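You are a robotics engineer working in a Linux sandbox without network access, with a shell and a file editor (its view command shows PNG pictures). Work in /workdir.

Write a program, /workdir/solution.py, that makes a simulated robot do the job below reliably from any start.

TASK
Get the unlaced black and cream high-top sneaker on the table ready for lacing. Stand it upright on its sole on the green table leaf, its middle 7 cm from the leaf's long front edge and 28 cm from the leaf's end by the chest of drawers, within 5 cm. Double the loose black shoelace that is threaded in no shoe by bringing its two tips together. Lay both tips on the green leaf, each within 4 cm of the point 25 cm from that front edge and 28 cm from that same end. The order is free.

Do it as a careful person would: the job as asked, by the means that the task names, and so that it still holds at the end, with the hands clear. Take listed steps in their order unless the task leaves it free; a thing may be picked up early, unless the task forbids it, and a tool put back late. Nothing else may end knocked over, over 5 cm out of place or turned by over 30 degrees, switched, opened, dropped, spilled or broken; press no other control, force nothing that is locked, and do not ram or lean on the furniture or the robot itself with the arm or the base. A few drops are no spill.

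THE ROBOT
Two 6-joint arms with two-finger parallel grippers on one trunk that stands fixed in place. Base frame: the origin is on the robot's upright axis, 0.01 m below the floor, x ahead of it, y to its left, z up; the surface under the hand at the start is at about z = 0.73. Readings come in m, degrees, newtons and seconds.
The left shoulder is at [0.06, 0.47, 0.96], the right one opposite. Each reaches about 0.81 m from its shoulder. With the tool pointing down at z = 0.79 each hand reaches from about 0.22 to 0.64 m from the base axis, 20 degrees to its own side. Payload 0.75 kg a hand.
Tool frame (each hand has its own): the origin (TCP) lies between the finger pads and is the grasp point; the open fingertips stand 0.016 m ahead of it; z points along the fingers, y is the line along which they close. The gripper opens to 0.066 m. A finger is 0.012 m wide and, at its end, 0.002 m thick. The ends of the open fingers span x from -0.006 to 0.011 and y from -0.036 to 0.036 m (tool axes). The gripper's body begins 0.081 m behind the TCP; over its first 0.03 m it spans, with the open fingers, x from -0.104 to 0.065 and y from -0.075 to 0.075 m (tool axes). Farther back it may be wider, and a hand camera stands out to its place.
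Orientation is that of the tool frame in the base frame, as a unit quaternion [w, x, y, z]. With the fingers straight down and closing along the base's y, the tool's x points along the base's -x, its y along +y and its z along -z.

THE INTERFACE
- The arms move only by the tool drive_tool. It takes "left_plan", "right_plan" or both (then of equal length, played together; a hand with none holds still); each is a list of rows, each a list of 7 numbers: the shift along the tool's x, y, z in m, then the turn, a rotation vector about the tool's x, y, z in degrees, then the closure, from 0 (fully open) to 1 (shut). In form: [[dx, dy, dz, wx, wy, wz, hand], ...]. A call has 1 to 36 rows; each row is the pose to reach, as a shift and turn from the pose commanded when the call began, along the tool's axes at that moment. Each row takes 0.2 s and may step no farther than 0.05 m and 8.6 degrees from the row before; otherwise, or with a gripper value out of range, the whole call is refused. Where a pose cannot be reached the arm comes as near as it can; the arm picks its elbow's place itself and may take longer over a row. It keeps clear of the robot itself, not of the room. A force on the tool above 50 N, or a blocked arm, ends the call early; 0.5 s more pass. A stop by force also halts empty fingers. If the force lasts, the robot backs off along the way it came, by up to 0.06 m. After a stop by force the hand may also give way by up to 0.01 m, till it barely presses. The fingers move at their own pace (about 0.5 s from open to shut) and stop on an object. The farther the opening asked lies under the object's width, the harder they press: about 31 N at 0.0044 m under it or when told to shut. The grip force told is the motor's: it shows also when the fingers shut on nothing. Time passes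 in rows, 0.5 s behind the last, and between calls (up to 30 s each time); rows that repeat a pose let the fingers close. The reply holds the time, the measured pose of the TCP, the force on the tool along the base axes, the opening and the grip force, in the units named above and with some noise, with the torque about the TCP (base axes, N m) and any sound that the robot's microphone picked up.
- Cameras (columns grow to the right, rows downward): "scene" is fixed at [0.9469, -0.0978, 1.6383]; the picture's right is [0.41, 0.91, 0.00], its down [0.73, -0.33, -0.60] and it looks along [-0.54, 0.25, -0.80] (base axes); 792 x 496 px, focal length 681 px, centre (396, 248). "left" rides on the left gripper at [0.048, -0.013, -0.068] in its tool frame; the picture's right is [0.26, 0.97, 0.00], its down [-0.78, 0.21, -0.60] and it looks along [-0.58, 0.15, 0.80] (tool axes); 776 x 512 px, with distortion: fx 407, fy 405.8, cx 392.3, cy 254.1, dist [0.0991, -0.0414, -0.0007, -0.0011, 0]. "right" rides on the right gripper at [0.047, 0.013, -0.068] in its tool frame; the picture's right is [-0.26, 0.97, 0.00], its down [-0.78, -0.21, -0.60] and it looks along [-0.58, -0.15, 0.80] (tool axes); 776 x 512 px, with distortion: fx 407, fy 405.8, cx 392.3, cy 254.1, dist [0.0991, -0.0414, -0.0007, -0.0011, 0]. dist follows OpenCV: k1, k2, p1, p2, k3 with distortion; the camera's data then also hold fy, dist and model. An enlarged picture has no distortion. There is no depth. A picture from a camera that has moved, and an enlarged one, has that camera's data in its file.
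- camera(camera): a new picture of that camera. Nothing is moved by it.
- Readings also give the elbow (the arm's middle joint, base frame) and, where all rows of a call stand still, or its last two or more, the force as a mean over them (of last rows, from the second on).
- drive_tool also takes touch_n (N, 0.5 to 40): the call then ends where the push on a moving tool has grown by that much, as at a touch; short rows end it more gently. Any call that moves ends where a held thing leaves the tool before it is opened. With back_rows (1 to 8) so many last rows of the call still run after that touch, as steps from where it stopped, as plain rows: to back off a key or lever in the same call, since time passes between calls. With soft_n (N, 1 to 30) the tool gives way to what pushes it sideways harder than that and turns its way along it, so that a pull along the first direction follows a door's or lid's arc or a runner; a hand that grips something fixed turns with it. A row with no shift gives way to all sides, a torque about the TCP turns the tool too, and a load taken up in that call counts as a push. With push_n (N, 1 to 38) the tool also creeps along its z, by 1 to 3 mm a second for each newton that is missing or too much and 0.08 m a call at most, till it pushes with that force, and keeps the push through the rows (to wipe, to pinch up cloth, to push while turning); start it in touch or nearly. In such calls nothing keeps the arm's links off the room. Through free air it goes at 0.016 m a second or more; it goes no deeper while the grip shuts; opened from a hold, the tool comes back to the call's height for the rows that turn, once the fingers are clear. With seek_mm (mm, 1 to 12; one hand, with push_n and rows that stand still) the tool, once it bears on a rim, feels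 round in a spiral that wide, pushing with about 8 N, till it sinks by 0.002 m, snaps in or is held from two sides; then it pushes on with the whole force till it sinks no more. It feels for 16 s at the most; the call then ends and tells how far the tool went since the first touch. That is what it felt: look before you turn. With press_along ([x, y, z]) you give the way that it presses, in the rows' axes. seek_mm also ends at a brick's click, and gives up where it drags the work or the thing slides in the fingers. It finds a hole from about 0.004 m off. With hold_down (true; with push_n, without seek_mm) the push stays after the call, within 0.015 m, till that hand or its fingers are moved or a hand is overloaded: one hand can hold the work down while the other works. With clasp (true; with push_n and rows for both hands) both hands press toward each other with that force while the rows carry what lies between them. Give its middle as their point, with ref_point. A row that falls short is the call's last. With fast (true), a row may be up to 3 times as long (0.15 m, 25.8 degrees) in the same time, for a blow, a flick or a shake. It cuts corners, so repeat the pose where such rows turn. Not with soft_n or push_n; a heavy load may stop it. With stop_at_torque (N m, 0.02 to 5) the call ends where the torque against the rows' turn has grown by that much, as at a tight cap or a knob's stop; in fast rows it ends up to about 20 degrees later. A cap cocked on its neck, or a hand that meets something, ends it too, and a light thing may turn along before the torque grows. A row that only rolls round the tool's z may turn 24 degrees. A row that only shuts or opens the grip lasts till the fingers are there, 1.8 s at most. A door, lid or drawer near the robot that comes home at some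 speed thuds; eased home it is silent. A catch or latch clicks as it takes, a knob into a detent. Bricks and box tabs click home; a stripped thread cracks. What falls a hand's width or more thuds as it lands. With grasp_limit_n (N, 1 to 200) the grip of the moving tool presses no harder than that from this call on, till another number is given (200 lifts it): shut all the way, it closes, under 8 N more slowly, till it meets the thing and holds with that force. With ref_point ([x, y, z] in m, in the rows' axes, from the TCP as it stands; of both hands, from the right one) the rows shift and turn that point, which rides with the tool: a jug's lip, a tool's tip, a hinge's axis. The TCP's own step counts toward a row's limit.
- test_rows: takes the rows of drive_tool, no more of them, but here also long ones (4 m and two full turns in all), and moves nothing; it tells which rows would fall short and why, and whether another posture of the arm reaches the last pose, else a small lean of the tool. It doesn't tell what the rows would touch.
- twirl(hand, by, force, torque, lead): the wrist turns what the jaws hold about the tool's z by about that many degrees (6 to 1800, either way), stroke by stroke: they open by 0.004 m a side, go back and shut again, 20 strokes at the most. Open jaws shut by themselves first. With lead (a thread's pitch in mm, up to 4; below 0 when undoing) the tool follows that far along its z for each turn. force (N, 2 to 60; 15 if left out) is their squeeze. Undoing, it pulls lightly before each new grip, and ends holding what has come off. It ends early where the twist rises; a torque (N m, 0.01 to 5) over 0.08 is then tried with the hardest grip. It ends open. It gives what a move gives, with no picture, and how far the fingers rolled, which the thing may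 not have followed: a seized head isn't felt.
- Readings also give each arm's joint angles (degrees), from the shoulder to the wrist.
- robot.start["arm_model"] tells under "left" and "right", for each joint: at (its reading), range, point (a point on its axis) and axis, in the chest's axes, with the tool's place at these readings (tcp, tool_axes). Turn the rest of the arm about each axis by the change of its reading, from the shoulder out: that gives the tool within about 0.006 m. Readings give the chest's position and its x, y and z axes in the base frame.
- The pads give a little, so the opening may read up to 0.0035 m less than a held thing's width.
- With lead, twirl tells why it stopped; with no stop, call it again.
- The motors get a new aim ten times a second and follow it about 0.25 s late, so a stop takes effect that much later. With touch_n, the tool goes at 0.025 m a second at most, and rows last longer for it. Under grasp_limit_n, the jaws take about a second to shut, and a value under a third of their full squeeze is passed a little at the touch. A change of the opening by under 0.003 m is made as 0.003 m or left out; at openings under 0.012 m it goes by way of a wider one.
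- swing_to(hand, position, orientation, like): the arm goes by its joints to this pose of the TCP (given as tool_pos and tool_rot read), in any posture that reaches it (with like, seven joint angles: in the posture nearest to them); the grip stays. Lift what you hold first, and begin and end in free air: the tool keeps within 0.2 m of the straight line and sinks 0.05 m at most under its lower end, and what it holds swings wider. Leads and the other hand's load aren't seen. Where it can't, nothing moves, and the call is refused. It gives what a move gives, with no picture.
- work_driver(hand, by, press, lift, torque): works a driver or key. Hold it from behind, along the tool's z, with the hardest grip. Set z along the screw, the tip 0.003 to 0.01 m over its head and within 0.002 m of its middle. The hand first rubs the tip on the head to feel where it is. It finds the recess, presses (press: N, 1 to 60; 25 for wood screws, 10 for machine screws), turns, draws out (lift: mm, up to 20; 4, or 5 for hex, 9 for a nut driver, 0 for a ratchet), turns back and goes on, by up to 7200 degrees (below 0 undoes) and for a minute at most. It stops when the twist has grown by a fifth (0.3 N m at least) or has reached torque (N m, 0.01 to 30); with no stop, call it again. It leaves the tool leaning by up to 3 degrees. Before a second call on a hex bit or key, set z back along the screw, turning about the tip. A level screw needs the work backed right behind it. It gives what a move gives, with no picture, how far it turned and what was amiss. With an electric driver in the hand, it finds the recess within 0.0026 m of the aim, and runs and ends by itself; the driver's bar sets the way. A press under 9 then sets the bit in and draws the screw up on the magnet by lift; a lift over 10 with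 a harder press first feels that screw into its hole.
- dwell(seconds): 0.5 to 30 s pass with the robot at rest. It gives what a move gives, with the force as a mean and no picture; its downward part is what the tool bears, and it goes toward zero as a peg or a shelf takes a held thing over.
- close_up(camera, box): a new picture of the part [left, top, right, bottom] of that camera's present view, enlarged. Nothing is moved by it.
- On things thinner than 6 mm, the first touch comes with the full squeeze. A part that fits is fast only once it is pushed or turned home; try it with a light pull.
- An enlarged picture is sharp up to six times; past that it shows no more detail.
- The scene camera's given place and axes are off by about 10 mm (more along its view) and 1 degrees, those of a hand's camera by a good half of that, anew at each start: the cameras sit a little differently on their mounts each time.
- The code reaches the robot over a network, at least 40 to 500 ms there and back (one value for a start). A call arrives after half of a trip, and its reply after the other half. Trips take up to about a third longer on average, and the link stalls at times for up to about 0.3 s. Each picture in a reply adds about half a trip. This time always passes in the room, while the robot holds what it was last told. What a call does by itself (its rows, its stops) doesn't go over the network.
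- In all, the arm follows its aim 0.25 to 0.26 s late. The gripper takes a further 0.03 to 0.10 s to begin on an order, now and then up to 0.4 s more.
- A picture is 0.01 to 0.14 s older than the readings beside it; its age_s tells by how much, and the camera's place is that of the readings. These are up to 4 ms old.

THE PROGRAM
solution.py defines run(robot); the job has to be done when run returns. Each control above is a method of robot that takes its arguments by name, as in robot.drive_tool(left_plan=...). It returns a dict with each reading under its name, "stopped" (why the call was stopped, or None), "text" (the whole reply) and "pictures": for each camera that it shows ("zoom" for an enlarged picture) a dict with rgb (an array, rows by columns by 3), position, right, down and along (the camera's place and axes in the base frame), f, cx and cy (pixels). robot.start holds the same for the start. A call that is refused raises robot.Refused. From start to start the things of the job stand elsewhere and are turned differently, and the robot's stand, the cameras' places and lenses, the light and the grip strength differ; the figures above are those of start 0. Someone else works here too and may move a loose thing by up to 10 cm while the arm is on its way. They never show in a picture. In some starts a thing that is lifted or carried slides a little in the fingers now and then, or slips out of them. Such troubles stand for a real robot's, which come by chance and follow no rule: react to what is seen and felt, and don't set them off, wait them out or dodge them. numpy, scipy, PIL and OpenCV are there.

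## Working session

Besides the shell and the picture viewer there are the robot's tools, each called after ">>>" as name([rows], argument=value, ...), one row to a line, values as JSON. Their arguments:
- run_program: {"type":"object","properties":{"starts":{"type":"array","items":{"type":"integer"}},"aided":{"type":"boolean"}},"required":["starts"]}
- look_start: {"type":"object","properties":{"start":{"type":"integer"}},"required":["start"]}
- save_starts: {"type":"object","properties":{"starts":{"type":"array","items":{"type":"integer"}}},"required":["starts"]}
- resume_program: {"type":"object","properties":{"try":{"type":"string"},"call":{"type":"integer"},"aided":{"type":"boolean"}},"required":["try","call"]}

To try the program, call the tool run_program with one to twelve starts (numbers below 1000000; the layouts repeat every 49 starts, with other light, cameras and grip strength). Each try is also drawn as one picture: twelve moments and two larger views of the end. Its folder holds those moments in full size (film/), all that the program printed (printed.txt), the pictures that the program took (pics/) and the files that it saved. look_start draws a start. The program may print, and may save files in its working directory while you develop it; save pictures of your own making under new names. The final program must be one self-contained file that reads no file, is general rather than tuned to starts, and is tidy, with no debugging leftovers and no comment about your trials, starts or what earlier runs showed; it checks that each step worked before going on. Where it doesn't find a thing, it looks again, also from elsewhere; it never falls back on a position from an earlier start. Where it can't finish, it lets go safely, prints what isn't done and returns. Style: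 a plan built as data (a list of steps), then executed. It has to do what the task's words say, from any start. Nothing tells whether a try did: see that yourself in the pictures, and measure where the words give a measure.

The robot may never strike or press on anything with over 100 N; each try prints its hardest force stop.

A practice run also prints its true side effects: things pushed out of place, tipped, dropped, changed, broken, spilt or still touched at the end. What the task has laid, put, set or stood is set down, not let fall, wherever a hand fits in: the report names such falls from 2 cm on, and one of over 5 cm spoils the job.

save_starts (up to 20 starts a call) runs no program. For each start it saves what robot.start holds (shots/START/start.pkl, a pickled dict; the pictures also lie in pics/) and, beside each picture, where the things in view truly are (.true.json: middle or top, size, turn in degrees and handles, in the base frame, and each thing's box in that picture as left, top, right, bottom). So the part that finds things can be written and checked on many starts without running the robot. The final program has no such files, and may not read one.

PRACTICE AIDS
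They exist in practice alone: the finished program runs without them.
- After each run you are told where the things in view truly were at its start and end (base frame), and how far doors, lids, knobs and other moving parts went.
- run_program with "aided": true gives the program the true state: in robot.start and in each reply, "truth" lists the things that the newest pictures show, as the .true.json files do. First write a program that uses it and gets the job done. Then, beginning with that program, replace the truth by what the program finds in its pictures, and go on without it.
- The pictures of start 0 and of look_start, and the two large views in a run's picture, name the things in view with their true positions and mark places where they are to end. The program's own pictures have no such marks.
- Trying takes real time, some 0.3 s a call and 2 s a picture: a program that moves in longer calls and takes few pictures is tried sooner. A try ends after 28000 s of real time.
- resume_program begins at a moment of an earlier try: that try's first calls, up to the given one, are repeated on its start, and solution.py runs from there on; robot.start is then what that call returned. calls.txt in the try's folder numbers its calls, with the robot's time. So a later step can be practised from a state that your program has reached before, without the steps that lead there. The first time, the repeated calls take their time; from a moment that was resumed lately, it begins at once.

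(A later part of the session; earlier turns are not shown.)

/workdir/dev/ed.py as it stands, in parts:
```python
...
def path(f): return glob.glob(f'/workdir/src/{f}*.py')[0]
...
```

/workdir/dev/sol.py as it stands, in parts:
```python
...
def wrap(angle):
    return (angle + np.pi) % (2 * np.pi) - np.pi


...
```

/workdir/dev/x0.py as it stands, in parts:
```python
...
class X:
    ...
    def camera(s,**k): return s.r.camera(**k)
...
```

```bash
cd /workdir; cat src/p6_job.py
```

```text
# ---------------------------------------------------------------- the job

PARK = ((0.33, -0.36, 1.15), -135, 35, 25)
OUTLOOKS = [[((0.36, -0.13, 1.17), -115, 38, 45), ((0.42, -0.08, 1.17), -115, 52, 45)],
            [((0.42, -0.26, 1.13), -150, 30, 25), ((0.3, -0.15, 1.15), 0, 0, 0)],
            [((0.46, -0.16, 1.05), -80, 35, 50), ((0.44, -0.3, 1.05), -170, 20, 20)]]


class Job:
    def __init__(self, robot):
        self.arms = {hand: Arm(robot, hand) for hand in HANDS}
        self.atlas = self.shoe = self.released = None
        self.lace = np.zeros(AREA_POINTS.shape[:2], np.float32)
        self.leads, self.laid, self.pinches, self.checked = [], [], [], set()
        self.strength = SHOULDER_STRENGTH
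        self.other_outlooks = cycle(OUTLOOKS[1:])

    # ---- moves

    def tool(self, arm):
        return self.atlas.true(arm.hand, arm.reading)

    def travel(self, arm, reading):
        """Through free air to a pose (base frame), no higher than it takes to stay clear of everything."""
        leaf = self.atlas.leaf if self.atlas else planar(0, 0, 0, 0.73)
        for height in (0, 0.08, 0.14, 0.2, 0.26) if self.shoe is not None else (0.28,):
            ends = np.array([within_reach(arm.hand, raised(pose, max(leaf[2, 3] + height - pose[2, 3], 0)))
                             for pose in (arm.reading, reading)])
            first, last = joints(arm.hand, ends)
            way = tool_at(arm.hand, np.linspace(first, last, 2 + int(abs(last - first).max() / rad(12))))
            tools = inv(leaf) @ way
            room = np.minimum(clearance(tools, leaf, self.shoe, arm.opening), tools[:, 2, 3] - FINGERTIP)
            if room.min() > min(0.04, room[0] - 0.003, room[-1] - 0.003):
                break
        arm.drive([*way, reading], rest=2)

    def park(self, arm):
        if apart(arm.reading, perch(arm.hand, *PARK)) > 0.04:
            self.travel(arm, perch(arm.hand, *PARK))

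    def take_turn(self, hand):
        """The arm that is to work, once the other is out of its way."""
        for other in HANDS:
            if other != hand:
                self.park(self.arms[other])
        return self.arms[hand]

    def hover(self, arm, tool):
        self.travel(arm, within_reach(arm.hand, self.atlas.reading(arm.hand, tool)))

    def reach(self, arm, tool, pace=GENTLE, slack=0.003, tries=3):
        """Straight to a pose, with corrections until the arm has got there."""
        reading = self.atlas.reading(arm.hand, tool)
        for _ in range(tries):
            arm.drive([reading], pace)
            if apart(arm.reading, reading) < slack:
                break

    def touch_down(self, arm, tool):
        """Sink step by step to a pose and on from there, until something bears the hand so that it stays behind.
        The last step is then taken back."""
        aim, behind, free_force = self.atlas.reading(arm.hand, tool), 0, 12
        while aim[2, 3] - arm.reading[2, 3] < 0.025:
            before, step = arm.reading[2, 3], np.clip(0.6 * (arm.reading[2, 3] - aim[2, 3]), 0.005, 0.012)
            lower = raised(aim, before - step - aim[2, 3])
            arm.drive([lower], SLOW)
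            sunk = before - arm.reading[2, 3]
            behind, free_force = (behind + step - sunk, free_force) if sunk < 0.6 * step else (0, arm.force[2])
            if arm.force[2] - free_force > 12 or behind > (0.007 if arm.reading[2, 3] - aim[2, 3] < 0.008 else 0.018):
                return arm.command([lower, arm.reading], SLOW)
        raise Setback("the table was not felt")

    def withdraw(self, arm, way, along):
        """Rise by a way, a share of it along the fingers and the rest straight up."""
        for _ in range(2):
            start = arm.reading
            arm.drive([within_reach(arm.hand, raised(backed(start, along * way), (1 - along) * way))], GENTLE)
            way -= apart(start, arm.reading)
            if way < 0.02:
                break

    def release(self, arm):
        """Open and rise clear. A collar may cling to a finger, so there the hand opens once more before it has risen far."""
        in_collar = self.tool(arm)[2, 3] > 0.08
        for wider, way, along in ((0.03, 0.018, 1), (0.012, 0.072, 0.65)) if in_collar else ((0.01, 0.05, 0),):
            arm.grip(arm.opening + wider)
            self.withdraw(arm, way, along)
        arm.grip(OPEN)

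    def straddle(self, arm, pinch):
        """Slide the open fingers over the collar's wall, giving up if one of them lands on it."""
        self.reach(arm, backed(pinch, 0.05), slack=0.005, tries=2)
        friction = max(arm.push(), 5)
        for way in (0.035, 0.021, 0.009, 0):
            for most in (0.025, 0.012):
                self.reach(arm, backed(pinch, way), SLOW, tries=1)
                lag = apart(self.tool(arm), backed(pinch, way))
                if lag < 0.0065:
                    break
                if lag > most or arm.push() > friction + 9:
                    raise Setback("a finger did not get into the sneaker")

    def convey(self, arm, reading, pace, width):
        """One stretch of the way with a thing of some width. If it slides, the hand goes back so as not to drag it over."""
        before = arm.reading
        arm.drive([reading], pace)
        if arm.opening < 0.0005:
            raise Setback("it slipped out of the fingers")
        if abs(arm.opening - width) > 0.0037:
            arm.drive(blend(arm.reading, before, [0.7]), pace)
            raise Setback("it slid in the fingers")

    def carry(self, arm, path, lift):
        """Lift what is pinched a little and take it along the path.
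        The lift comes from the shoulder alone, which so takes up the load before the way begins."""
        outward = unit(to_wrist(arm.hand, arm.reading))
        top = shifted(arm.reading, lift * (np.array([0, 0, 1]) - outward[2] * outward))
        for _ in range(3):
            if top[2, 3] - arm.reading[2, 3] > 0.2 * lift:
                arm.drive([top], SLOW)
        width = arm.opening
        for tool in raised(path[1:], lift):
            stretched = joints(arm.hand, arm.reading)[2] < rad(62)
            self.convey(arm, self.atlas.reading(arm.hand, tool), SLOW if stretched else GENTLE, width)

    def swing(self, arm, by):
        """Lift the sneaker, take it round the shoulder and set it down, with the arm stretched out all the while."""
        arm.flex(arm.grip_height + SHOE_LIFT, SHOE_WEIGHT)
        width = arm.opening
        for azimuth in arm.azimuth() + by * SHARES[1:]:
            self.convey(arm, swung(arm.reading, SHOULDER[arm.hand], azimuth - arm.azimuth()), GENTLE, width)
        arm.flex(arm.grip_height - 0.003, 0)

    def let_go(self):
        """After a setback: set down whatever is held, open, and rise clear of it."""
        for arm in self.arms.values():
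            with suppress(Setback):
                if arm.closure == 1 and arm.opening > 0.0007:
                    self.touch_down(arm, raised(self.tool(arm), arm.grip_height - arm.reading[2, 3]))
            with suppress(Setback):
                if arm.closure:
                    self.release(arm)

    # ---- looks

    def look(self, arm):
        picture, reading = arm.picture()
        view = View(picture, arm.mount, arm.opening)
        view.pose = self.atlas.learn_borders(Atlas.locator(arm.hand, reading), arm.mount, *border_rays(view))() @ arm.mount
        return view

    def outlooks(self, wider):
        """Each arm in turn at its places high over the table; a wider search looks from elsewhere as well."""
        places = OUTLOOKS[0] + (next(self.other_outlooks) if wider else [])
        for hand in sorted(HANDS, key=lambda hand: -apart(self.arms[hand].reading, perch(hand, *PARK))):
            arm = self.take_turn(hand)
            for place in places:
                self.travel(arm, perch(hand, *place))
                yield arm

    def take_stock(self, views):
        """Find the sneaker, the lace and whatever may be a tip of it in views from high up."""
        search = partial(find_shoe, views, np.arange(0.04, 0.56, 0.02), np.arange(0, 0.52, 0.02), rad(np.arange(0, 360, 15)))
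        shoe, fit, seen = search()
        if fit < 0.65:
            shoe, fit, seen = max((shoe, fit, seen), *map(search, ON_ITS_SIDE), key=lambda found: found[1])
        self.shoe = shoe if fit > 0.55 and seen > 0.05 else None
        inks = [ink_map(view, self.shoe) for view in views]
        self.lace = (np.sum([strands(ink) > 0.5 for ink in inks], 0) > 0).astype(np.float32)
        found = sorted((tip for ink in inks for tip in find_tips(ink)), key=lambda tip: -tip.score)
        leads = []
        while found:
            near = [tip for tip in found if apart(tip.pose, found[0].pose) < 0.04]
            found = [tip for tip in found if apart(tip.pose, near[0].pose) >= 0.04]
            leads.append(near[0]._replace(score=sum(tip.score * min(len(tip.course) / 12, 1) for tip in near)))
        self.leads = sorted((tip for tip in leads if tip.score > 0.2), key=lambda tip: -tip.score)[:4]

    def overview(self, wider=False):
        self.take_stock([self.look(arm) for arm in self.outlooks(wider)])
        self.checked.add("sneaker")

    def survey(self):
        """Find the leaf, and learn from it how the cameras and the joints are off."""
        for arm in self.arms.values():
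            arm.drive([within_reach(arm.hand, raised(arm.reading, max(1.08 - arm.reading[2, 3], 0)))])
        for wider in (False, True):
            shots = [(arm, *arm.picture()) for arm in self.outlooks(wider)]
            for arm in self.arms.values():
                arm.mount = fit_mount([arm.first_picture] + [picture for who, picture, _ in shots if who is arm], arm.given_mount)
            views = [View(picture, arm.mount) for arm, picture, _ in shots]
            borders = [border_rays(view) for view in views]
            leaf = rough_leaf([reading @ arm.mount for arm, _, reading in shots], borders)
            if leaf is not None:
                break
        else:
            raise Setback("the green leaf is not in sight")
        self.atlas = Atlas(leaf)
        tools = [self.atlas.learn_borders(Atlas.locator(arm.hand, reading), arm.mount, *rays)
                 for (arm, _, reading), rays in zip(shots, borders)]
        for view, tool, (arm, _, _) in zip(views, tools, shots):
            view.pose = tool() @ arm.mount
        self.take_stock(views)

    def check_shoe(self, arm):
        """Look at the sneaker from close by, since it may have been moved. Gives how far its collar is from where it was."""
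        x, y, yaw = *self.shoe[:2, 3], yaw_of(self.shoe)
        shoe, fit, seen = find_shoe([self.look(arm)], x + np.linspace(-0.03, 0.03, 7), y + np.linspace(-0.03, 0.03, 7),
                                    yaw + rad(np.linspace(-15, 15, 7)), expected=self.shoe)
        moved = apart(shoe @ COLLAR, self.shoe @ COLLAR)
        if fit < 0.6 or seen < 0.03 or moved > 0.03:
            self.shoe = None
            raise Setback("the sneaker is not where it was")
        self.shoe = shoe
        return moved

    def close_tips(self, hand, tool, way=0.1):
        """The table's ink and the clear tips round the place where a tool touches it."""
        arm = self.take_turn(hand)
        self.hover(arm, plan_look(self.atlas.leaf, self.shoe, hand, tool, way))
        view = self.look(arm)
        ink = ink_map(view, self.shoe)
        return ink, clear_tips(view, ink)

    # ---- the sneaker

    def stand_shoe(self):
        self.checked.clear()
        for wider in (False, True):
            if self.shoe is None:
                self.overview(wider)
        if self.shoe is None:
            raise Setback("the sneaker is not to be seen on the table")
        if not upright(self.shoe):
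            self.right_shoe()
        elif not self.shoe_stands():
            self.move_shoe()

    def right_shoe(self):
        plan = plan_righting(self.atlas.leaf, self.shoe)
        arm = self.take_turn(plan.hand)
        self.hover(arm, backed(plan.path[0], 0.06))
        self.shoe = None
        arm.grip(0)
        for tool in plan.path:
            self.reach(arm, tool, SLOW, slack=0.006, tries=2)
            if apart(self.tool(arm), tool) > 0.015:
                raise Setback("the sneaker does not roll upright")
        self.withdraw(arm, 0.09, 0.65)
        arm.grip(OPEN)
        self.overview()

    def move_shoe(self):
        for _ in range(2):
            plan = plan_shoe(self.atlas.leaf, self.shoe, self.lace, self.strength, self.pinches)
            self.pinches.append(plan.path[0])
            arm, grip = self.take_turn(plan.hand), inv(self.shoe) @ plan.path[0]
            self.hover(arm, lookout(plan.path[0], 0.14))
            if self.check_shoe(arm) < 0.015:
                break
        self.reach(arm, backed(self.shoe @ grip, 0.07), slack=0.01)
        self.check_shoe(arm)
        arm.grip(SHOE_OPENING)
        pinch, self.shoe = self.shoe @ grip, None
        self.straddle(arm, pinch)
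        arm.grip(0)
        if not 0.005 < arm.opening < 0.038:
            raise Setback("the collar is not between the fingers")
        if plan.swing:
            self.swing(arm, plan.swing)
        else:
            pinch = self.tool(arm)
            try:
                self.carry(arm, plan.path, SHOE_LIFT)
            except Setback:
                self.strength -= 0.5 * (arm.opening > 0.004)
                raise
            self.touch_down(arm, raised(plan.path[-1], pinch[2, 3] - plan.path[-1, 2, 3]))
        self.release(arm)
        self.overview()

    def shoe_stands(self):
        shoe = self.shoe
        return shoe is not None and upright(shoe) and norm(shoe[:2, 3] - SHOE_GOAL) < 0.04 and shoe[0, 3] > 0.052

    # ---- the lace

    def is_laid(self, tip):
        return any(apart(tip.pose, other.pose) < 0.01 for other in self.laid)

    def plan_for(self, tip, earlier=None):
        """A tip that has sprung back from where it was let go is taken about that much beyond its goal."""
        goal = goal_for(tip, self.laid).pose
        if self.released and not self.is_laid(self.released) and apart(tip.pose, self.released.pose) < 0.09:
            goal = shifted(goal, 0.8 * (place_of(self.released.pose) - place_of(tip.pose)))
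        return plan_tip(self.atlas.leaf, self.shoe, tip.pose, goal, earlier)

    def loose_tips(self, plan, way):
        return [tip for tip in self.close_tips(plan.hand, plan.path[0], way)[1] if not self.is_laid(tip)]

    def home_in(self, tip):
        """Bring a hand over what may be a tip until it lies as expected. Gives it and the plan for it, or None if it is no tip."""
        for way in (0.1, 0.1, 0.1, 0.05, 0.05):
            plan = self.plan_for(tip)
            seen = self.loose_tips(plan, way) or self.loose_tips(plan, 0.16)
            if not seen:
                return None
            tip = min(seen, key=lambda other: apart(other.pose, tip.pose) - 0.1 * other.score)
            better = self.plan_for(tip, plan)
            if better.hand == plan.hand and alike(better.path[0], plan.path[0]):
                return tip, better
        return None

    def next_tip(self):
        for wider in (None, False, True):
            if wider is not None:
                self.overview(wider)
            while self.leads:
                lead = self.leads.pop(0)
                with suppress(OutOfReach):
                    found = None if self.is_laid(lead) else self.home_in(lead)
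                    if found:
                        return found
        raise Setback("no further lace tip is to be seen within reach")

    def lay_tip(self):
        tip, plan = self.next_tip()
        arm = self.arms[plan.hand]
        self.leads = [lead for lead in self.leads if apart(lead.pose, tip.pose) > 0.04]
        self.checked.clear()
        if off_goal(tip) < 0.022 and all(apart(tip.pose, other.pose) < 0.027 for other in self.laid):
            return self.laid.append(tip)
        self.leads.insert(0, tip)
        arm.grip(TIP_OPENING)
        self.hover(arm, raised(plan.path[0], 0.06))
        self.reach(arm, raised(plan.path[0], 0.025))
        self.touch_down(arm, plan.path[0])
        self.atlas.learn(Atlas.locator(arm.hand, arm.reading),
                         lambda tool: np.array([apply(tool, finger_points(TIP_OPENING))[:, 2].min() / 0.002]))
        arm.grip(0)
        if not 0.0007 < arm.opening < 0.005:
            raise Setback("the aglet is not between the fingers")
        self.leads.pop(0)
        self.carry(arm, plan.path, TIP_LIFT)
        self.touch_down(arm, plan.path[-1])
        self.release(arm)
        self.released = moved_to(tip, place_of(plan.path[-1] @ inv(plan.path[0]) @ tip.pose)[:2])
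        self.sort_tips(plan, self.laid + [self.released])

    def sort_tips(self, plan, expected):
        """See which of the tips at the end of a way may stay; the others are to be moved. Tips that touch show no free ends."""
        ink, seen = self.close_tips(plan.hand, plan.path[-1])
        for tip in seen[:len(expected)]:
            expected.pop(np.argmin([norm(tip.course[:5] - other.course[:5]) for other in expected]))
        tips = sorted(seen + [tip for tip in expected if still_black(ink, tip)], key=off_goal)
        self.laid = [tip for tip in tips[:2] if off_goal(tip) < 0.027 and apart(tip.pose, tips[0].pose) < 0.032]
        self.leads = [tip for tip in seen if not self.is_laid(tip)] + self.leads
        self.checked.add("tips")

    def check_tips(self):
        self.sort_tips(plan_tip(self.atlas.leaf, self.shoe, self.laid[0].pose, self.laid[0].pose), list(self.laid))

    # ---- the end

    def clear_hands(self):
        for arm in self.arms.values():
            self.park(arm)

    def hands_clear(self):
        return all(apart(arm.reading, perch(hand, *PARK)) < 0.05 for hand, arm in self.arms.items())


Step = namedtuple("Step", "name act done tries")
PLAN = [
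    Step("find the green leaf", Job.survey, lambda job: job.atlas is not None, 2),
    Step("stand the sneaker at its place", Job.stand_shoe, Job.shoe_stands, 8),
    Step("lay one lace tip at its place", Job.lay_tip, lambda job: len(job.laid) >= 1, 7),
    Step("lay the other tip beside it", Job.lay_tip, lambda job: len(job.laid) == 2, 7),
    Step("see that both tips lie there", Job.check_tips, lambda job: "tips" in job.checked, 4),
    Step("see that the sneaker still stands there", Job.overview, lambda job: "sneaker" in job.checked, 4),
    Step("take the hands clear", Job.clear_hands, Job.hands_clear, 3),
]


def run(robot):
    """Always work on the first step that does not hold, so that what has come undone is done again."""
    job, tried = Job(robot), Counter()
    while True:
        step = next((step for step in PLAN if not step.done(job)), None)
        if step is None or tried[step.name] == step.tries:
            break
        tried[step.name] += 1
        try:
            step.act(job)
        except Setback as setback:
            print(f"{step.name}: {setback}")
            job.let_go()
    with suppress(Setback):
        job.clear_hands()
    undone = [step.name for step in PLAN if not step.done(job)]
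    print("Not done: " + "; ".join(undone) if undone else "Done.")
```

```bash
cd /workdir; cat src/p4_plan.py; cat src/p5_arm.py
```

```text
# ---------------------------------------------------------------- planning

# The robot's own platform (base frame), and the room left to the things behind and beside the leaf.
PLATFORM = ((-0.4, -0.65, 0.76), (0.175, 0.65, 0.835))
LOW_THINGS = [((0.5, -0.1, 0), (1, 1.3, 0.04)), ((0.34, 0.57, 0), (1, 1.3, 0.07))]
TALL_THINGS = [((0.62, -0.1, 0), (1, 1.3, 0.25)), ((0.25, 0.86, 0), (1, 1.3, 0.17)), ((0.35, -1, 0), (1, -0.15, 0.3))]
BODY = np.vstack([vec(*grid([-0.04, 0, 0.04], np.linspace(-0.075, 0.075, 5), [-0.081, -0.125])),
                  vec(*grid([-0.104, -0.07, 0.065], [-0.04, 0, 0.04], [-0.081, -0.125])),
                  vec(*grid([0.065], [-0.03, 0.03], [-0.06])), vec(*grid([-0.04, 0.04], [-0.04, 0.04], [-0.17, -0.22]))])
SOLE = np.vstack([vec(SHOE_X, side * SHOE_WIDTH, 0) for side in (-1, 1)])
PAD = np.array([0.003, 0, FINGERTIP])
CAMERA_PLACE, CAMERA_AXIS = np.array([0.047, 0, -0.068]), np.array([-0.59, 0, 0.8])
SHOE_OPENING, TIP_OPENING = 0.05, 0.03
SHOE_LIFT, TIP_LIFT = 0.03, 0.018
TOE_DROOP = rad(12)  # in a pinch of the collar's side
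SHOE_WEIGHT = 5  # N
SHOULDER_STRENGTH = 10.7  # N m
SHARES = np.linspace(0, 1, 13)
Carry = namedtuple("Carry", "cost hand path swing", defaults=[0])


def distance_to(boxes, points):
    """From the nearest of the points to the nearest of the boxes; below zero inside one."""
    gaps = [np.maximum(np.array(low) - points, points - np.array(high)) for low, high in boxes]
    return np.min([norm(np.maximum(gap, 0), axis=-1) + np.minimum(gap.max(-1), 0) for gap in gaps], (0, -1))


def finger_points(opening, count=3):
    back, x, side = grid(np.linspace(0, 0.06, count), [-1, 1], [-1, 1])
    return vec(PAD[0] + x * (0.005 + 0.26 * back), side * (opening / 2 + 0.003 + 0.35 * back), FINGERTIP - back)


def clearance(tools, leaf, shoe, opening):
    """The least room between the hand and its surroundings. The fingers may touch the table and graze the sneaker."""
    body, fingers = apply(tools, BODY), apply(tools, finger_points(opening))
    whole = np.concatenate([body, fingers], -2)
    rooms = [body[..., 2].min(-1), distance_to(LOW_THINGS, body), distance_to(TALL_THINGS, whole),
             distance_to([PLATFORM], apply(leaf, whole))]
    if shoe is not None:
        to_body, to_fingers = [distance_to(SHOE_BOXES, apply(inv(shoe), part)) for part in (body, fingers)]
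        rooms += [0.002 + 0.65 * to_body, 0.008 + to_fingers]
    return np.min(rooms, 0)


def crowding(room):
    return np.where(room < 0.004, np.inf, (np.clip(0.03 - room, 0, 1) / 0.015) ** 2)


def effort(hand, leaf, paths):
    """The worst strain along paths (their first axis) of tool poses; infinite where the wrist would have to spin round."""
    angles = joints(hand, leaf @ paths)
    spins = (abs(np.diff(angles, axis=0)) > 1.5).any((0, -1))
    return np.where(spins, np.inf, 4 * strain(angles).max(0))


def overload(hand, leaf, tools, shoes, strength):
    """The cost of asking a shoulder to raise more than its strength: the arm itself and the sneaker in its hand."""
    load = sum(weight * norm((place_of(leaf @ poses) - SHOULDER[hand])[..., :2], axis=-1)
               for weight, poses in ((11.5, backed(tools, HAND)), (3.5, tools), (SHOE_WEIGHT, shoes)))
    return (np.maximum(load - strength, 0) / 0.25) ** 2


def within_reach(hand, reading):
    """The pose, drawn toward the shoulder if the arm would have to stretch out for it."""
    wrist = to_wrist(hand, reading)
    return shifted(reading, -unit(wrist) * max(norm(wrist) - 0.585, 0))


def rim_room(points):
    """From the nearest of the points (sneaker's frame) to the collar's wall."""
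    plain = (points[..., :2] - COLLAR[:2, 3]) / RIM
    beside = (norm(plain, axis=-1) - 1) / norm(unit(plain) / RIM, axis=-1)
    return np.hypot(beside, np.maximum(points[..., 2] - 0.136, 0)).min(-1) - 0.008


def collar_grips():
    """Tool poses that pinch the wall of the collar, in the sneaker's frame, and how awkward each is.
    They go less deep at the heel, where the inner finger would get wedged."""
    around, tilt, lean, flip, shy = grid(rad(np.arange(-105, 106, 15)), rad(np.arange(-54, 55, 6)), rad([-16, -8, 0, 8, 16]),
                                         [0, np.pi], [0, 1])
    depth = (0.015 + 0.011 * np.sin(around) ** 2) * (1 - 0.35 * shy)
    rim = apply(COLLAR, vec(-RIM[0] * np.cos(around), RIM[1] * np.sin(around), 0.139 + 0.009 * np.sin(around) ** 2))
    outward = np.arctan2(np.sin(around) / RIM[1], -np.cos(around) / RIM[0])
    rotation = about_z(outward) @ about_y(-rad(5) - lean) @ turn(vec(tilt, 0, 0)) @ pointing(flip - np.pi / 2)
    grips = shifted(frame(rotation, rim), depth[:, None] * rotation[..., 2] - PAD[0] * rotation[..., 0])
    tight = np.clip(0.008 - rim_room(apply(grips, finger_points(SHOE_OPENING, 13))), 0, 1)
    return grips, ((tilt / rad(20)) ** 2 + (lean / rad(7)) ** 2 + 0.5 * (around / rad(90)) ** 2 + 2 * np.sin(2 * around) ** 2
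                   + 3 * shy + (tight / 0.004) ** 2 + crowding(distance_to(SHOE_BOXES, apply(grips, BODY))))


def shoe_places(leaf, lace):
    """Places for the sneaker along the front edge, one for either way round, clear of the platform and the lace."""
    for heading in (-np.pi / 2, np.pi / 2):
        dx, dy, skew = grid(np.arange(-0.012, 0.037, 0.004), np.arange(-0.02, 0.021, 0.01), rad([-8, -4, 0, 4, 8]))
        poses = planar(SHOE_GOAL[0] + dx, SHOE_GOAL[1] + dy, heading + skew)
        room = apply(leaf @ poses, SOLE)[..., 0].min(-1) - PLATFORM[1][0]
        trodden = sample(lace, cells(apply(poses, FINE_SKIN.points[::3] * [1.03, 1.15, 0]))).mean(-1)
        cost = ((dx - 0.003) ** 2 + dy ** 2) / 0.02 ** 2 + (skew / rad(10)) ** 2 + (np.clip(0.018 - room, 0, 1) / 0.006) ** 2
        cost += 30 * np.sqrt(trodden)
        yield poses[cost.argmin()], cost.min()


def straight_ways(leaf, shoe, lace):
    """Ways for the sneaker to its goal, or else to a place part way, and their costs."""
    halfway = [(planar(0.22, 0.28, yaw_of(shoe) + by), 40) for by in rad([-60, 0, 60]) if shoe[0, 3] > 0.26 or by]
    for (goal, cost), way_round, pivot, (begin, end) in product(
            [*shoe_places(leaf, lace), *halfway], (-1, 0, 1), (-0.1, 0, 0.08), ((0, 1), (0.2, 0.8), (0.4, 0.9), (0, 0.6))):
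        by = wrap(yaw_of(goal) - yaw_of(shoe)) + 2 * np.pi * way_round
        if abs(by) < rad(215):
            centres = place_of(blend(shoe @ planar(pivot, 0, 0), goal @ planar(pivot, 0, 0), SHARES))
            yaws = yaw_of(shoe) + by * np.interp(SHARES, [begin, end], [0, 1])
            path = planar(centres[:, 0], centres[:, 1], yaws) @ planar(-pivot, 0, 0)
            yield path, cost + (by / rad(110)) ** 2 + 0.2 * (1 - end + begin), 0


def swings(leaf, shoe, hand, other, strength):
    """Ways round one shoulder, which it need not raise for, that bring a far sneaker nearer to the other; their costs and angles."""
    for by in rad(np.arange(8, 41, 4)) * np.sign(SHOULDER[other][1]):
        path = swung(shoe, apply(inv(leaf), SHOULDER[hand]), by * SHARES)
        cost = overload(other, leaf, path[-1] @ COLLAR, path[-1], strength) + (max(0.13 - path[-1, 0, 3], 0) / 0.01) ** 2
        yield path, 5 + cost + (by / rad(25)) ** 2, by


def squeeze(leaf, path):
    """The cost of the sneaker's coming near the things behind the leaf or the platform on its way."""
    soles = apply(path, SOLE) + [0, 0, 0.02]
    behind, before = distance_to(LOW_THINGS, soles), apply(leaf, soles)[..., 0].min(-1) - PLATFORM[1][0]
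    lack = max(min(behind[0], 0.02) - behind.min(), min(before[[0, -1]].min(), 0.03) - before.min(), -before[-1], 0)
    return (lack / 0.005) ** 2 if lack < 0.015 else np.inf


def plan_shoe(leaf, shoe, lace, strength, tried):
    """The best pinch of the collar together with the tool's way from there to where the sneaker is set down.
    Pinches like those already tried are avoided."""
    grips, awkward = collar_grips()
    toe_up = frame(about_y(-TOE_DROOP * abs(grips[:, 1, 1])) @ grips[:, :3, :3], place_of(grips))
    straight, options = list(straight_ways(leaf, shoe, lace)), []
    for hand, other in (HANDS, HANDS[::-1]):
        pinches = shoe @ grips
        askance = np.arccos(-pinches[:, 2, :3] @ CAMERA_AXIS)
        approach = awkward + (askance / rad(52)) ** 4 + effort(hand, leaf, np.array([pinches, backed(pinches, 0.055)]))
        approach += 3 * sum(alike(pinches, pinch) for pinch in tried)
        chosen = [i for i in np.argsort(approach)[:200] if np.isfinite(approach[i])]
        for path, cost, swing in straight + list(swings(leaf, shoe, hand, other, strength)) if chosen else []:
            cost += squeeze(leaf, path)
            if np.isfinite(cost):
                tools = np.array([pinches[chosen], *path[:, None] @ (grips if swing else toe_up)[chosen], path[-1] @ grips[chosen]])
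                costs = cost + approach[chosen]
                if not swing:
                    costs += effort(hand, leaf, np.concatenate([raised(tools, SHOE_LIFT), tools[-1:]]))
                    costs += overload(hand, leaf, tools, tools @ inv(grips[chosen]), strength).max(0)
                options += [Carry(costs[i], hand, tools[:, i], swing) for i in np.argsort(costs)[:4]]
    options = [option._replace(cost=option.cost + crowding(clearance(option.path, leaf, None, SHOE_OPENING).min()))
               for option in sorted(options, key=lambda option: option.cost)[:100]]
    return cheapest(options, "the sneaker is out of reach")


def plan_righting(leaf, shoe):
    """The way of shut fingers that hook into the collar of the toppled sneaker and roll it up over the edge of its sole."""
    side = np.sign(shoe[2, 1])
    edge = planar(0, -side * 0.046, 0)
    shoes = shoe @ edge @ frame(turn(vec(-side * np.pi / 2 * SHARES, 0, 0)), [0, 0, 0]) @ inv(edge)
    hooks = place_of(shoes @ COLLAR @ planar(0, 0, 0, 0.137 - 0.008 * SHARES))
    yaw, tilt, aside, upturn = grid(rad(np.arange(0, 360, 30)), rad([40, 48, 56]), rad([-30, -15, 0, 15, 30]), [0, 0.4, 0.8])
    towards = bearing(-shoe[:3, 2]) + aside
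    paths = frame(pointing(towards + yaw, tilt * (1 - np.outer(SHARES, upturn)), towards), hooks[:, None])
    costs = ((tilt - rad(56)) / rad(10)) ** 2 + (aside / rad(15)) ** 2 + 4 * (upturn - 0.8) ** 2
    costs += crowding(clearance(paths, leaf, None, 0).min(0))
    options = []
    for hand in HANDS:
        total = costs + effort(hand, leaf, np.concatenate([backed(paths[:1], 0.06), paths]))
        options.append(Carry(total.min(), hand, paths[:, total.argmin()]))
    return cheapest(options, "the toppled sneaker is out of reach")


def cheapest(options, complaint):
    options = [option for option in options if np.isfinite(option.cost)]
    if not options:
        raise OutOfReach(complaint)
    return min(options, key=lambda option: option.cost)


def on_pad(rotation, point):
    """The tool with the middle of its fingertips on a point of the table."""
    return frame(rotation, point - rotation @ PAD + vec(0, 0, 0.005 * abs(rotation[..., 2, 0])))


def lookout(tool, way):
    """The tool drawn back so that its camera has a good view of where the fingertips were."""
    return tool @ planar(0.35 * way, 0, 0, -way)


def plan_look(leaf, shoe, hand, tool, way):
    """A pose drawn back from the tool's by about a way, clear of everything, with a steep view of where the fingertips were."""
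    righted, roll, back = grid([0, 0.3, 0.6, 0.9], rad(np.arange(-150, 151, 15)), way + np.array([0, 0.03, 0.06, 0.1]))
    turned = frame(turn(np.outer(righted, np.cross(tool[:3, 2], [0, 0, -1]))) @ tool[:3, :3] @ about_z(roll), place_of(tool))
    poses = lookout(turned, back)
    askance = np.arccos(unit(apply(poses, [CAMERA_PLACE])[:, 0] - place_of(tool))[:, 2])
    costs = (angle_between(tool, poses) / rad(45)) ** 2 + (askance / rad(36)) ** 4 + ((back - way) / 0.04) ** 2
    costs += np.minimum(effort(hand, leaf, poses[None]), 20) + crowding(clearance(poses, leaf, shoe, OPEN) - 0.01)
    return poses[costs.argmin()] if np.isfinite(costs.min()) else raised(tool, way)


def alike(tools, other):
    return (apart(tools, other) < 0.025) & (angle_between(other, tools) < rad(30))


def plan_tip(leaf, shoe, tip, goal, earlier=None):
    """The best pinch of an aglet together with the tool's way to its goal, or to where the other hand can take over.
    A pinch like that of the earlier plan is preferred."""
    options = []
    for hand, flip in product(HANDS, (0, np.pi)):
        def cost_of(tools, opening):
            return (effort(hand, leaf, np.array([tools, raised(tools, 0.03)]))
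                    + crowding(clearance(tools, leaf, shoe, opening)))

        swivel, tilt, lean = grid(rad(np.arange(-45, 46, 15)), rad(np.arange(-40, 41, 8)), rad([-14, -7, 0, 7, 14]))
        picks = on_pad(about_z(yaw_of(tip) + swivel) @ turn(vec(lean, 0, 0)) @ about_y(tilt) @ pointing(flip),
                       apply(tip, [-0.002, 0, 0]))
        first = cost_of(picks, TIP_OPENING) + (swivel / rad(20)) ** 2 + (tilt / rad(22)) ** 2 + (lean / rad(7)) ** 2
        if earlier:
            first += 5 * ~(alike(picks, earlier.path[0]) & (hand == earlier.hand))
        if not np.isfinite(first.min()):
            continue
        outward = place_of(goal) - apply(inv(leaf), SHOULDER[hand])
        skew, tilt, aside, short = grid(rad(np.arange(-90, 91, 15)), rad(np.arange(0, 43, 6)), rad([-25, 0, 25]),
                                        [0, 0.08] if apart(tip, goal) > 0.12 else [0])
        points = apply(goal, [-0.002, 0, 0]) - vec(0, short * np.sign(outward[1]), 0)
        lays = on_pad(pointing(yaw_of(goal) + skew + flip, tilt, bearing(outward) + aside), points)
        last = cost_of(lays, 0.012) + (tilt / rad(30)) ** 2 + (skew / rad(20)) ** 2 + 7 * (short > 0)
        i, j, bow = grid(np.argsort(first)[:4], np.argsort(last)[:30], [0, 0.03, 0.07])
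        paths = shifted(blend(picks[i], lays[j], SHARES), vec(np.outer(np.sin(np.pi * SHARES), bow), 0, 0))
        carried = raised(paths, TIP_LIFT)
        costs = first[i] + last[j] + 15 * bow + effort(hand, leaf, carried) + crowding(clearance(carried, leaf, shoe, 0).min(0))
        options.append(Carry(costs.min(), hand, paths[:, costs.argmin()]))
    return cheapest(options, "a lace tip is out of reach")


# ---------------------------------------------------------------- moving

Pace = namedtuple("Pace", "shift turn joint")
BRISK, GENTLE, SLOW = Pace(0.035, rad(7), rad(7)), Pace(0.014, rad(5), rad(2.5)), Pace(0.007, rad(3), rad(1.5))
SHOULDER_SPRING = 155  # N m a radian


class Arm:
    """One arm. Every move is reckoned from the pose that was last read, which takes out the sag as it goes."""

    def __init__(self, robot, hand):
        self.robot, self.hand = robot, hand
        self.closure, self.grip_height, self.lead = 0.0, None, np.zeros(6)
        self.note(robot.start)
        self.first_picture = robot.start["pictures"][hand]
        self.mount = self.given_mount = inv(self.reading) @ camera_pose(self.first_picture)

    def note(self, reply):
        w, x, y, z = reply[self.hand + "_tool_rot"]
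        self.reading = frame(Rotation.from_quat([x, y, z, w]).as_matrix(), reply[self.hand + "_tool_pos"])
        self.opening, self.force = reply[self.hand + "_opening"], np.array(reply[self.hand + "_force"])

    def azimuth(self):
        return bearing(to_wrist(self.hand, self.reading))

    def push(self):
        """The force against the fingertips."""
        return -self.force @ self.reading[:3, 2]

    def send(self, rows):
        try:
            reply = self.robot.drive_tool(**{self.hand + "_plan": [[*map(float, row), self.closure] for row in rows]})
        except self.robot.Refused as refusal:
            raise Setback(f"a move of the {self.hand} hand was refused: {refusal}") from refusal
        self.note(reply)
        if reply["stopped"]:
            self.lead = np.zeros(6)
            raise Setback(f"the {self.hand} hand was stopped: {reply['stopped']}")

    def paced(self, targets, pace):
        """Poses through the targets, no farther apart than the pace allows."""
        poses = [targets[0]]
        for first, last in zip(targets, targets[1:]):
            swing = abs(joints(self.hand, last) - joints(self.hand, first))[:3].max()
            steps = max(apart(first, last) / pace.shift, angle_between(first, last) / pace.turn, swing / pace.joint)
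            poses += list(blend(first, last, np.linspace(0, 1, int(steps) + 2)[1:]))
        return np.array(poses)

    def command(self, aims, pace):
        """Move the command through the poses, of which the first is where it stands."""
        poses = self.paced(aims, pace)
        for first in range(0, len(poses) - 1, 20):
            steps = inv(poses[first]) @ poses[first + 1:first + 21]
            self.send(np.c_[place_of(steps), np.degrees(rotvec_of(steps))])

    def drive(self, readings, pace=BRISK, rest=0):
        """Pass through the poses (base frame, as they are to read), and rest for some rows at the last.
        A joint that turns round first gets its play taken up."""
        wanted = joints(self.hand, self.paced([self.reading, *readings], pace))
        aims = [wanted[0] + self.lead]
        for before, after in zip(wanted, wanted[1:]):
            lead = np.clip(self.lead + 4 * (after - before), -play(after), play(after))
            aims += [before + lead] * int(abs(lead - self.lead).max() > rad(0.6)) + [after + lead]
            self.lead = lead
        self.command(tool_at(self.hand, np.array(aims + aims[-1:] * rest)), Pace(0.045, rad(8), rad(9)))

    def flex(self, height, weight):
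        """Bring the hand to a height by the elbow alone. The shoulder stays where it is and is set to bear the weight."""
        for _ in range(3):
            angles, wrist = joints(self.hand, self.reading), to_wrist(self.hand, self.reading)
            unborne = np.cross(wrist, self.force + [0, 0, weight]) @ about_z(angles[0])[:, 1]
            eased = angles + self.lead + [0, unborne / SHOULDER_SPRING, 0, 0, 0, 0]
            bend = (self.reading[2, 3] - height) / (FOREARM * np.sin(angles[1] + angles[2]))
            first, level, last = tool_at(self.hand, np.array([angles + self.lead, eased, eased + [0, 0, bend, 0, 0, 0]]))
            self.lead = eased - angles
            self.command([first, shifted(level, to_wrist(self.hand, last) - to_wrist(self.hand, level))], SLOW._replace(joint=rad(1)))
            self.lead = np.clip(self.lead, -play(angles), play(angles))
            if abs(self.reading[2, 3] - height) < 0.004:
                break

    def grip(self, opening):
        self.closure, self.grip_height = float(np.clip(1 - opening / OPEN, 0, 1)), self.reading[2, 3]
        self.send(np.zeros((3, 6)))

    def picture(self):
        """A picture, with the tool's reading at that moment."""
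        picture = self.robot.camera(camera=self.hand)["pictures"][self.hand]
        return picture, camera_pose(picture) @ inv(self.given_mount)


def perch(hand, position, yaw, tilt, towards):
    """A pose in the base frame as given for the right hand, mirrored for the left."""
    side = 1 if hand == "right" else -1
    return frame(pointing(side * rad(yaw), rad(tilt), side * rad(towards)), np.array(position) * [1, side, 1])
```

```bash
cd /workdir; cat > dev/x1.py <<'E'
import sys; sys.path.insert(0,'/workdir/dev')
import wrap,sol
class Shim:
    def __init__(s,robot):
        s.r=robot; s.Refused=robot.Refused
        a,b,c=[robot.camera(camera=h) for h in ('left','right','scene')]
        s.start={**robot.start,**c,'pictures':{**a['pictures'],**b['pictures']},'truth':a['truth']+b['truth']+c['truth']}
    def __getattr__(s,n): return getattr(s.r,n)
def run(robot): wrap.run(Shim(robot))
E
sed -n 50,62p runs/031_start58821/calls.txt | cut -c1-160; cat src/p2_things.py
```

```text
50 85.8 s drive_tool
51 87.6 s drive_tool
52 89.0 s drive_tool
53 93.6 s drive_tool
54 98.2 s drive_tool
55 101.2 s drive_tool
56 101.2 s camera
57 103.7 s drive_tool
58 103.8 s camera
59 107.5 s drive_tool
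60 110.8 s drive_tool
61 110.9 s camera
62 113.2 s drive_tool
# ---------------------------------------------------------------- the sneaker

# Its cross sections in its own frame (x toward the toe, from its middle): half width, height, middle and squareness.
SHOE_X, SHOE_WIDTH, SHOE_HEIGHT, SHOE_MIDDLE = 0.001 * np.array([
    [-144, -138, -131, -122, -105, -80, -55, -35, -15, 10, 35, 60, 90, 120, 137, 144],
    [2, 21, 28, 34, 40, 42, 40, 39, 40, 46, 51, 54, 51, 38, 22, 2],
    [25, 84, 134, 145, 151, 151, 147, 139, 122, 92, 77, 65, 56, 50, 40, 25],
    [0, 0, -1, -1, -1, -1, 1, 3, 4, 4, 3, 0, -2, -3, -3, -3]])
SHOE_POWER = [2.6, 2.3, 2, 3, 6.6, 12, 10, 4.3, 2.8, 2.4, 2.6, 2.6, 2.4, 2.6, 2.6, 2.6]
SHOE_BOXES = [((first, -width, 0), (last, width, height)) for first, last, width, height in 0.001 * np.array(
    [[-144, -125, 32, 145], [-125, -25, 44, 150], [-25, 5, 44, 125], [5, 50, 52, 98], [50, 115, 52, 68], [115, 144, 38, 52]])]
COLLAR, RIM = planar(-0.08, -0.001, 0), np.array([0.044, 0.032])
ON_ITS_SIDE = [frame(turn([side * np.pi / 2, 0, 0]), [0, side * 0.075, 0.048]) for side in (-1, 1)]
Skin = namedtuple("Skin", "points areas cream")


def upright(shoe):
    return shoe[2, 2] > 0.9


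def shoe_section(x):
    return [np.interp(x, SHOE_X, column) for column in (SHOE_WIDTH, SHOE_HEIGHT, SHOE_MIDDLE, SHOE_POWER)]


def in_shoe(points):
    x, y, z = np.moveaxis(points, -1, 0)
    width, height, middle, power = shoe_section(x)
    return abs((y - middle) / width) ** power + abs(z / height) ** power < 1


def evenly(curve, count):
    """Points at equal distances along a curve."""
    way = np.r_[0, np.cumsum(norm(np.diff(curve, axis=0), axis=1))]
    return vec(*[np.interp(np.linspace(0, way[-1], count), way, column) for column in curve.T])


def shoe_skin(step):
    """Points on the sneaker, their outward normals scaled by area, and which of them are cream."""
    cos, sin = np.cos(np.linspace(0, np.pi, 90)), np.sin(np.linspace(0, np.pi, 90))
    mesh = []
    for x in evenly(vec(SHOE_X, SHOE_WIDTH), int(0.36 / step))[:, 0]:
        width, height, middle, power = shoe_section(x)
        radius = (abs(cos) ** power + abs(sin) ** power) ** (-1 / power)
        mesh.append(evenly(vec(x, middle + width * radius * cos, height * radius * sin), int(0.3 / step)))
    mesh = np.array(mesh)
    points = ((mesh[1:, 1:] + mesh[:-1, 1:] + mesh[1:, :-1] + mesh[:-1, :-1]) / 4).reshape(-1, 3)
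    areas = np.cross(mesh[:-1, 1:] - mesh[1:, :-1], mesh[1:, 1:] - mesh[:-1, :-1]).reshape(-1, 3) / 2
    x, _, z = points.T
    side = (x > -0.088) & (x < 0.02) & (z < np.interp(x, [-0.088, -0.045, 0.02], [0.096, 0.101, 0.068]))
    cap = (x > 0.069) & (x < 0.128) & (z > 0.044)
    return Skin(points, areas, (z < 0.033) | side | cap)


COARSE_SKIN, FINE_SKIN = shoe_skin(0.02), shoe_skin(0.005)


def unhidden(view, shoe):
    """The skin without what the sneaker itself hides from a view."""
    points = FINE_SKIN.points
    sight = unit(apply(inv(shoe), place_of(view.pose)) - points) * np.linspace(0.03, 0.18, 6)[:, None, None]
    shown = ~in_shoe(points + 0.003 * unit(FINE_SKIN.areas) + sight).any(0)
    return Skin(*[part[shown] for part in FINE_SKIN])


def shoe_match(view, images, poses, skin):
    """The solid angle in which a view agrees with the sneaker at each pose, less that in which it does not; and that seen."""
    towards = apply(inv(poses), place_of(view.pose)[None]) - skin.points
    facing = np.maximum((towards * skin.areas).sum(-1), 0) / norm(towards, axis=-1) ** 3
    pixels = view.pixels(apply(poses, skin.points))
    agreement = np.empty(facing.shape, np.float32)
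    for image, part in zip(images, (~skin.cream, skin.cream)):
        agreement[..., part] = sample(image, pixels[..., part, :], np.nan)
    return np.nansum(facing * agreement, -1), (facing * ~skin.cream * np.isfinite(agreement)).sum(-1)


def shoe_images(view, sigma):
    black = view.black * np.clip(1.5 - view.yellow / 0.15, 0, 1)
    not_cream = np.clip(black + np.clip(view.green, 0, 1), 0, 1)
    return [view.known(blur(image, sigma)) for image in (np.minimum(3 * black - 1, 1), -not_cream)]


def find_shoe(views, xs, ys, yaws, lie=np.eye(4), expected=None):
    """The sneaker's pose among these places, how well it fits (1 at best), and the solid angle seen of its black.
    What the views leave open is settled by the expected pose."""
    def pose(place):
        return planar(*place.T) @ lie

    def total(images, poses, skins):
        return np.sum([shoe_match(view, pair, poses, skin) for view, pair, skin in zip(views, images, skins)], 0)

    def merit(images, poses, skins):
        score = total(images, poses, skins)[0]
        if expected is None:
            return score
        off = apart(poses, expected) ** 2 + apart(poses @ COLLAR, expected @ COLLAR) ** 2
        return score * (1 - 0.3 * off / (off + 0.03 ** 2))

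    places = vec(*grid(xs, ys, yaws))
    rough, sharp = [[shoe_images(view, sigma / view.pose[2, 3]) for view in views] for sigma in (2.2, 0.8)]
    scores = np.concatenate([merit(rough, pose(part), [COARSE_SKIN] * len(views))
                             for part in np.array_split(places, 1 + len(places) // 2000)])
    fits = []
    for _ in range(3):
        fit = places[scores.argmax()]
        scores[(norm(places[:, :2] - fit[:2], axis=1) < 0.03) & (abs(wrap(places[:, 2] - fit[2])) < 0.6)] = -np.inf
        for step in (0.008, 0.003):
            skins = [unhidden(view, pose(fit)) for view in views]
            fit = polish(lambda p: -merit(sharp, pose(p), skins), fit, step * np.array([1, 1, 10]))
        fits.append((merit(sharp, pose(fit), skins), *total(sharp, pose(fit), skins), fit))
    _, score, seen, fit = max(fits, key=lambda entry: entry[0])
    return pose(fit), score / max(seen, 1e-3), seen
```

>>> resume_program(try="031_start58821", call=56, aided=true)

```text
start 58821: the program ran to its end; ended at 259 s after 54 calls; force stops 0; side effects: hightop tipped; picture: runs/036_start58821/film.png
truly, at the start (base frame, m): high-top sneaker middle [0.5, 0.032, 0.8], turned -85.0 degrees; table front leaf top [0.308, 0.345, 0.724], turned -91.0 degrees; lace tip middle [0.433, 0.18, 0.726], turned -141.0 degrees; lace tip middle [0.428, -0.236, 0.726], turned -163.0 degrees; left-foot high-top tongue middle [0.5, 0.029, 0.813], turned to -0.6 degrees (shut -14.0, open 5.0); tin lid middle [0.721, -0.182, 0.739], turned -111.0 degrees; shoe wax tin middle [0.721, -0.182, 0.733], turned -111.0 degrees; tin lid middle [0.7, -0.044, 0.73], turned -91.0 degrees; shoelace middle [0.642, 0.087, 0.726]
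truly, at the end (base frame, m): high-top sneaker middle [0.329, 0.028, 0.772], turned -74.0 degrees; table front leaf top [0.308, 0.345, 0.724], turned -91.0 degrees; lace tip middle [0.433, 0.18, 0.726], turned -141.0 degrees; lace tip middle [0.428, -0.236, 0.726], turned -163.0 degrees
truly, parts that move: left-foot high-top tongue turns from -14 (shut) to 5 (open) degrees: -0.6 at the start, -0.6 to 2.6 on the way, 2.6 at the end
stand the sneaker at its place: the toppled sneaker is out o
stand the sneaker at its place: the toppled sneaker is out o
stand the sneaker at its place: the toppled sneaker is out o
stand the sneaker at its place: the toppled sneaker is out o
stand the sneaker at its place: the toppled sneaker is out o
stand the sneaker at its place: the toppled sneaker is out o
stand the sneaker at its place: the toppled sneaker is out o
stand the sneaker at its place: the toppled sneaker is out o
Not done: stand the sneaker at its place; lay one lace tip a
```

```bash
cd /workdir; head -8 runs/036_start58821/diag.txt | cut -c1-220; cat dev/u9.py | head -30; ls runs/036_start58821/pics | head -30
```

```text
[11 116s p4]   find_shoe (-2,-21,0|167) fit 0.38 seen 0.0686 true (177,281,48|-73)t90
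[11 116s p4]   find_shoe (-42,-128,48|-48) fit 0.90 seen 0.0381 true (177,281,48|-73)t90
[11 116s p4]   find_shoe (252,303,48|-73) fit 0.51 seen 0.1142 true (177,281,48|-73)t90
[11 116s p4] stock shoe None true (177,281,48|-73)t90 leads (278,436,0|-141)1.8 (283,19,0|-164)1.6 (291,251,0|-80)1.1 (291,198,0|-75)0.6 true (278,435,2|-140)t0 (280,19,2|-162)t1
[20 143s p8]   find_shoe (5,314,0|180) fit 0.26 seen 0.0591 true (177,281,48|-73)t90
[20 143s p8]   find_shoe (21,-137,48|-20) fit 0.62 seen 0.0432 true (177,281,48|-73)t90
[20 143s p8]   find_shoe (252,304,48|-72) fit 0.51 seen 0.1120 true (177,281,48|-73)t90
[20 143s p8] stock shoe None true (177,281,48|-73)t90 leads (284,19,0|-162)1.2 (279,438,0|-137)1.0 (211,432,0|114)1.0 (284,132,0|19)0.7 true (278,435,2|-140)t0 (280,19,2|-162)t1
from u1 import *
def P(T): return f"({T[0,3]*1000:.0f},{T[1,3]*1000:.0f}|{np.degrees(yaw_of(T)):.0f})"
for s in range(49):
    L=true_leaf(s); out=''; bad=0
    for T in true_tips(s):
        T[2,3]=0; tip=Tip(T,1,apply(T,vec(0.012-STRIDE*np.arange(5),0,0))); out+=' '+P(T)
        for h in (-1,1):
            try: p=plan_tip(L,planar(0.08,0.28,h*np.pi/2),T,goal_for(tip,[]).pose); out+=f' {p.hand[0]}{p.cost:.0f}'; bad+=p.cost>4
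            except Setback: out+=' X'; bad+=1
    if bad or len(true_tips(s))<2: print(s,out)
073_left.json
073_left.png
074_left.json
074_left.png
075_right.json
075_right.png
076_scene.json
076_scene.png
080_left.json
080_left.png
083_left.json
083_left.png
087_right.json
087_right.png
089_right.json
089_right.png
092_right.json
092_right.png
094_right.json
094_right.png
098_left.json
098_left.png
100_left.json
100_left.png
103_left.json
103_left.png
105_left.json
105_left.png
111_left.json
111_left.png
```

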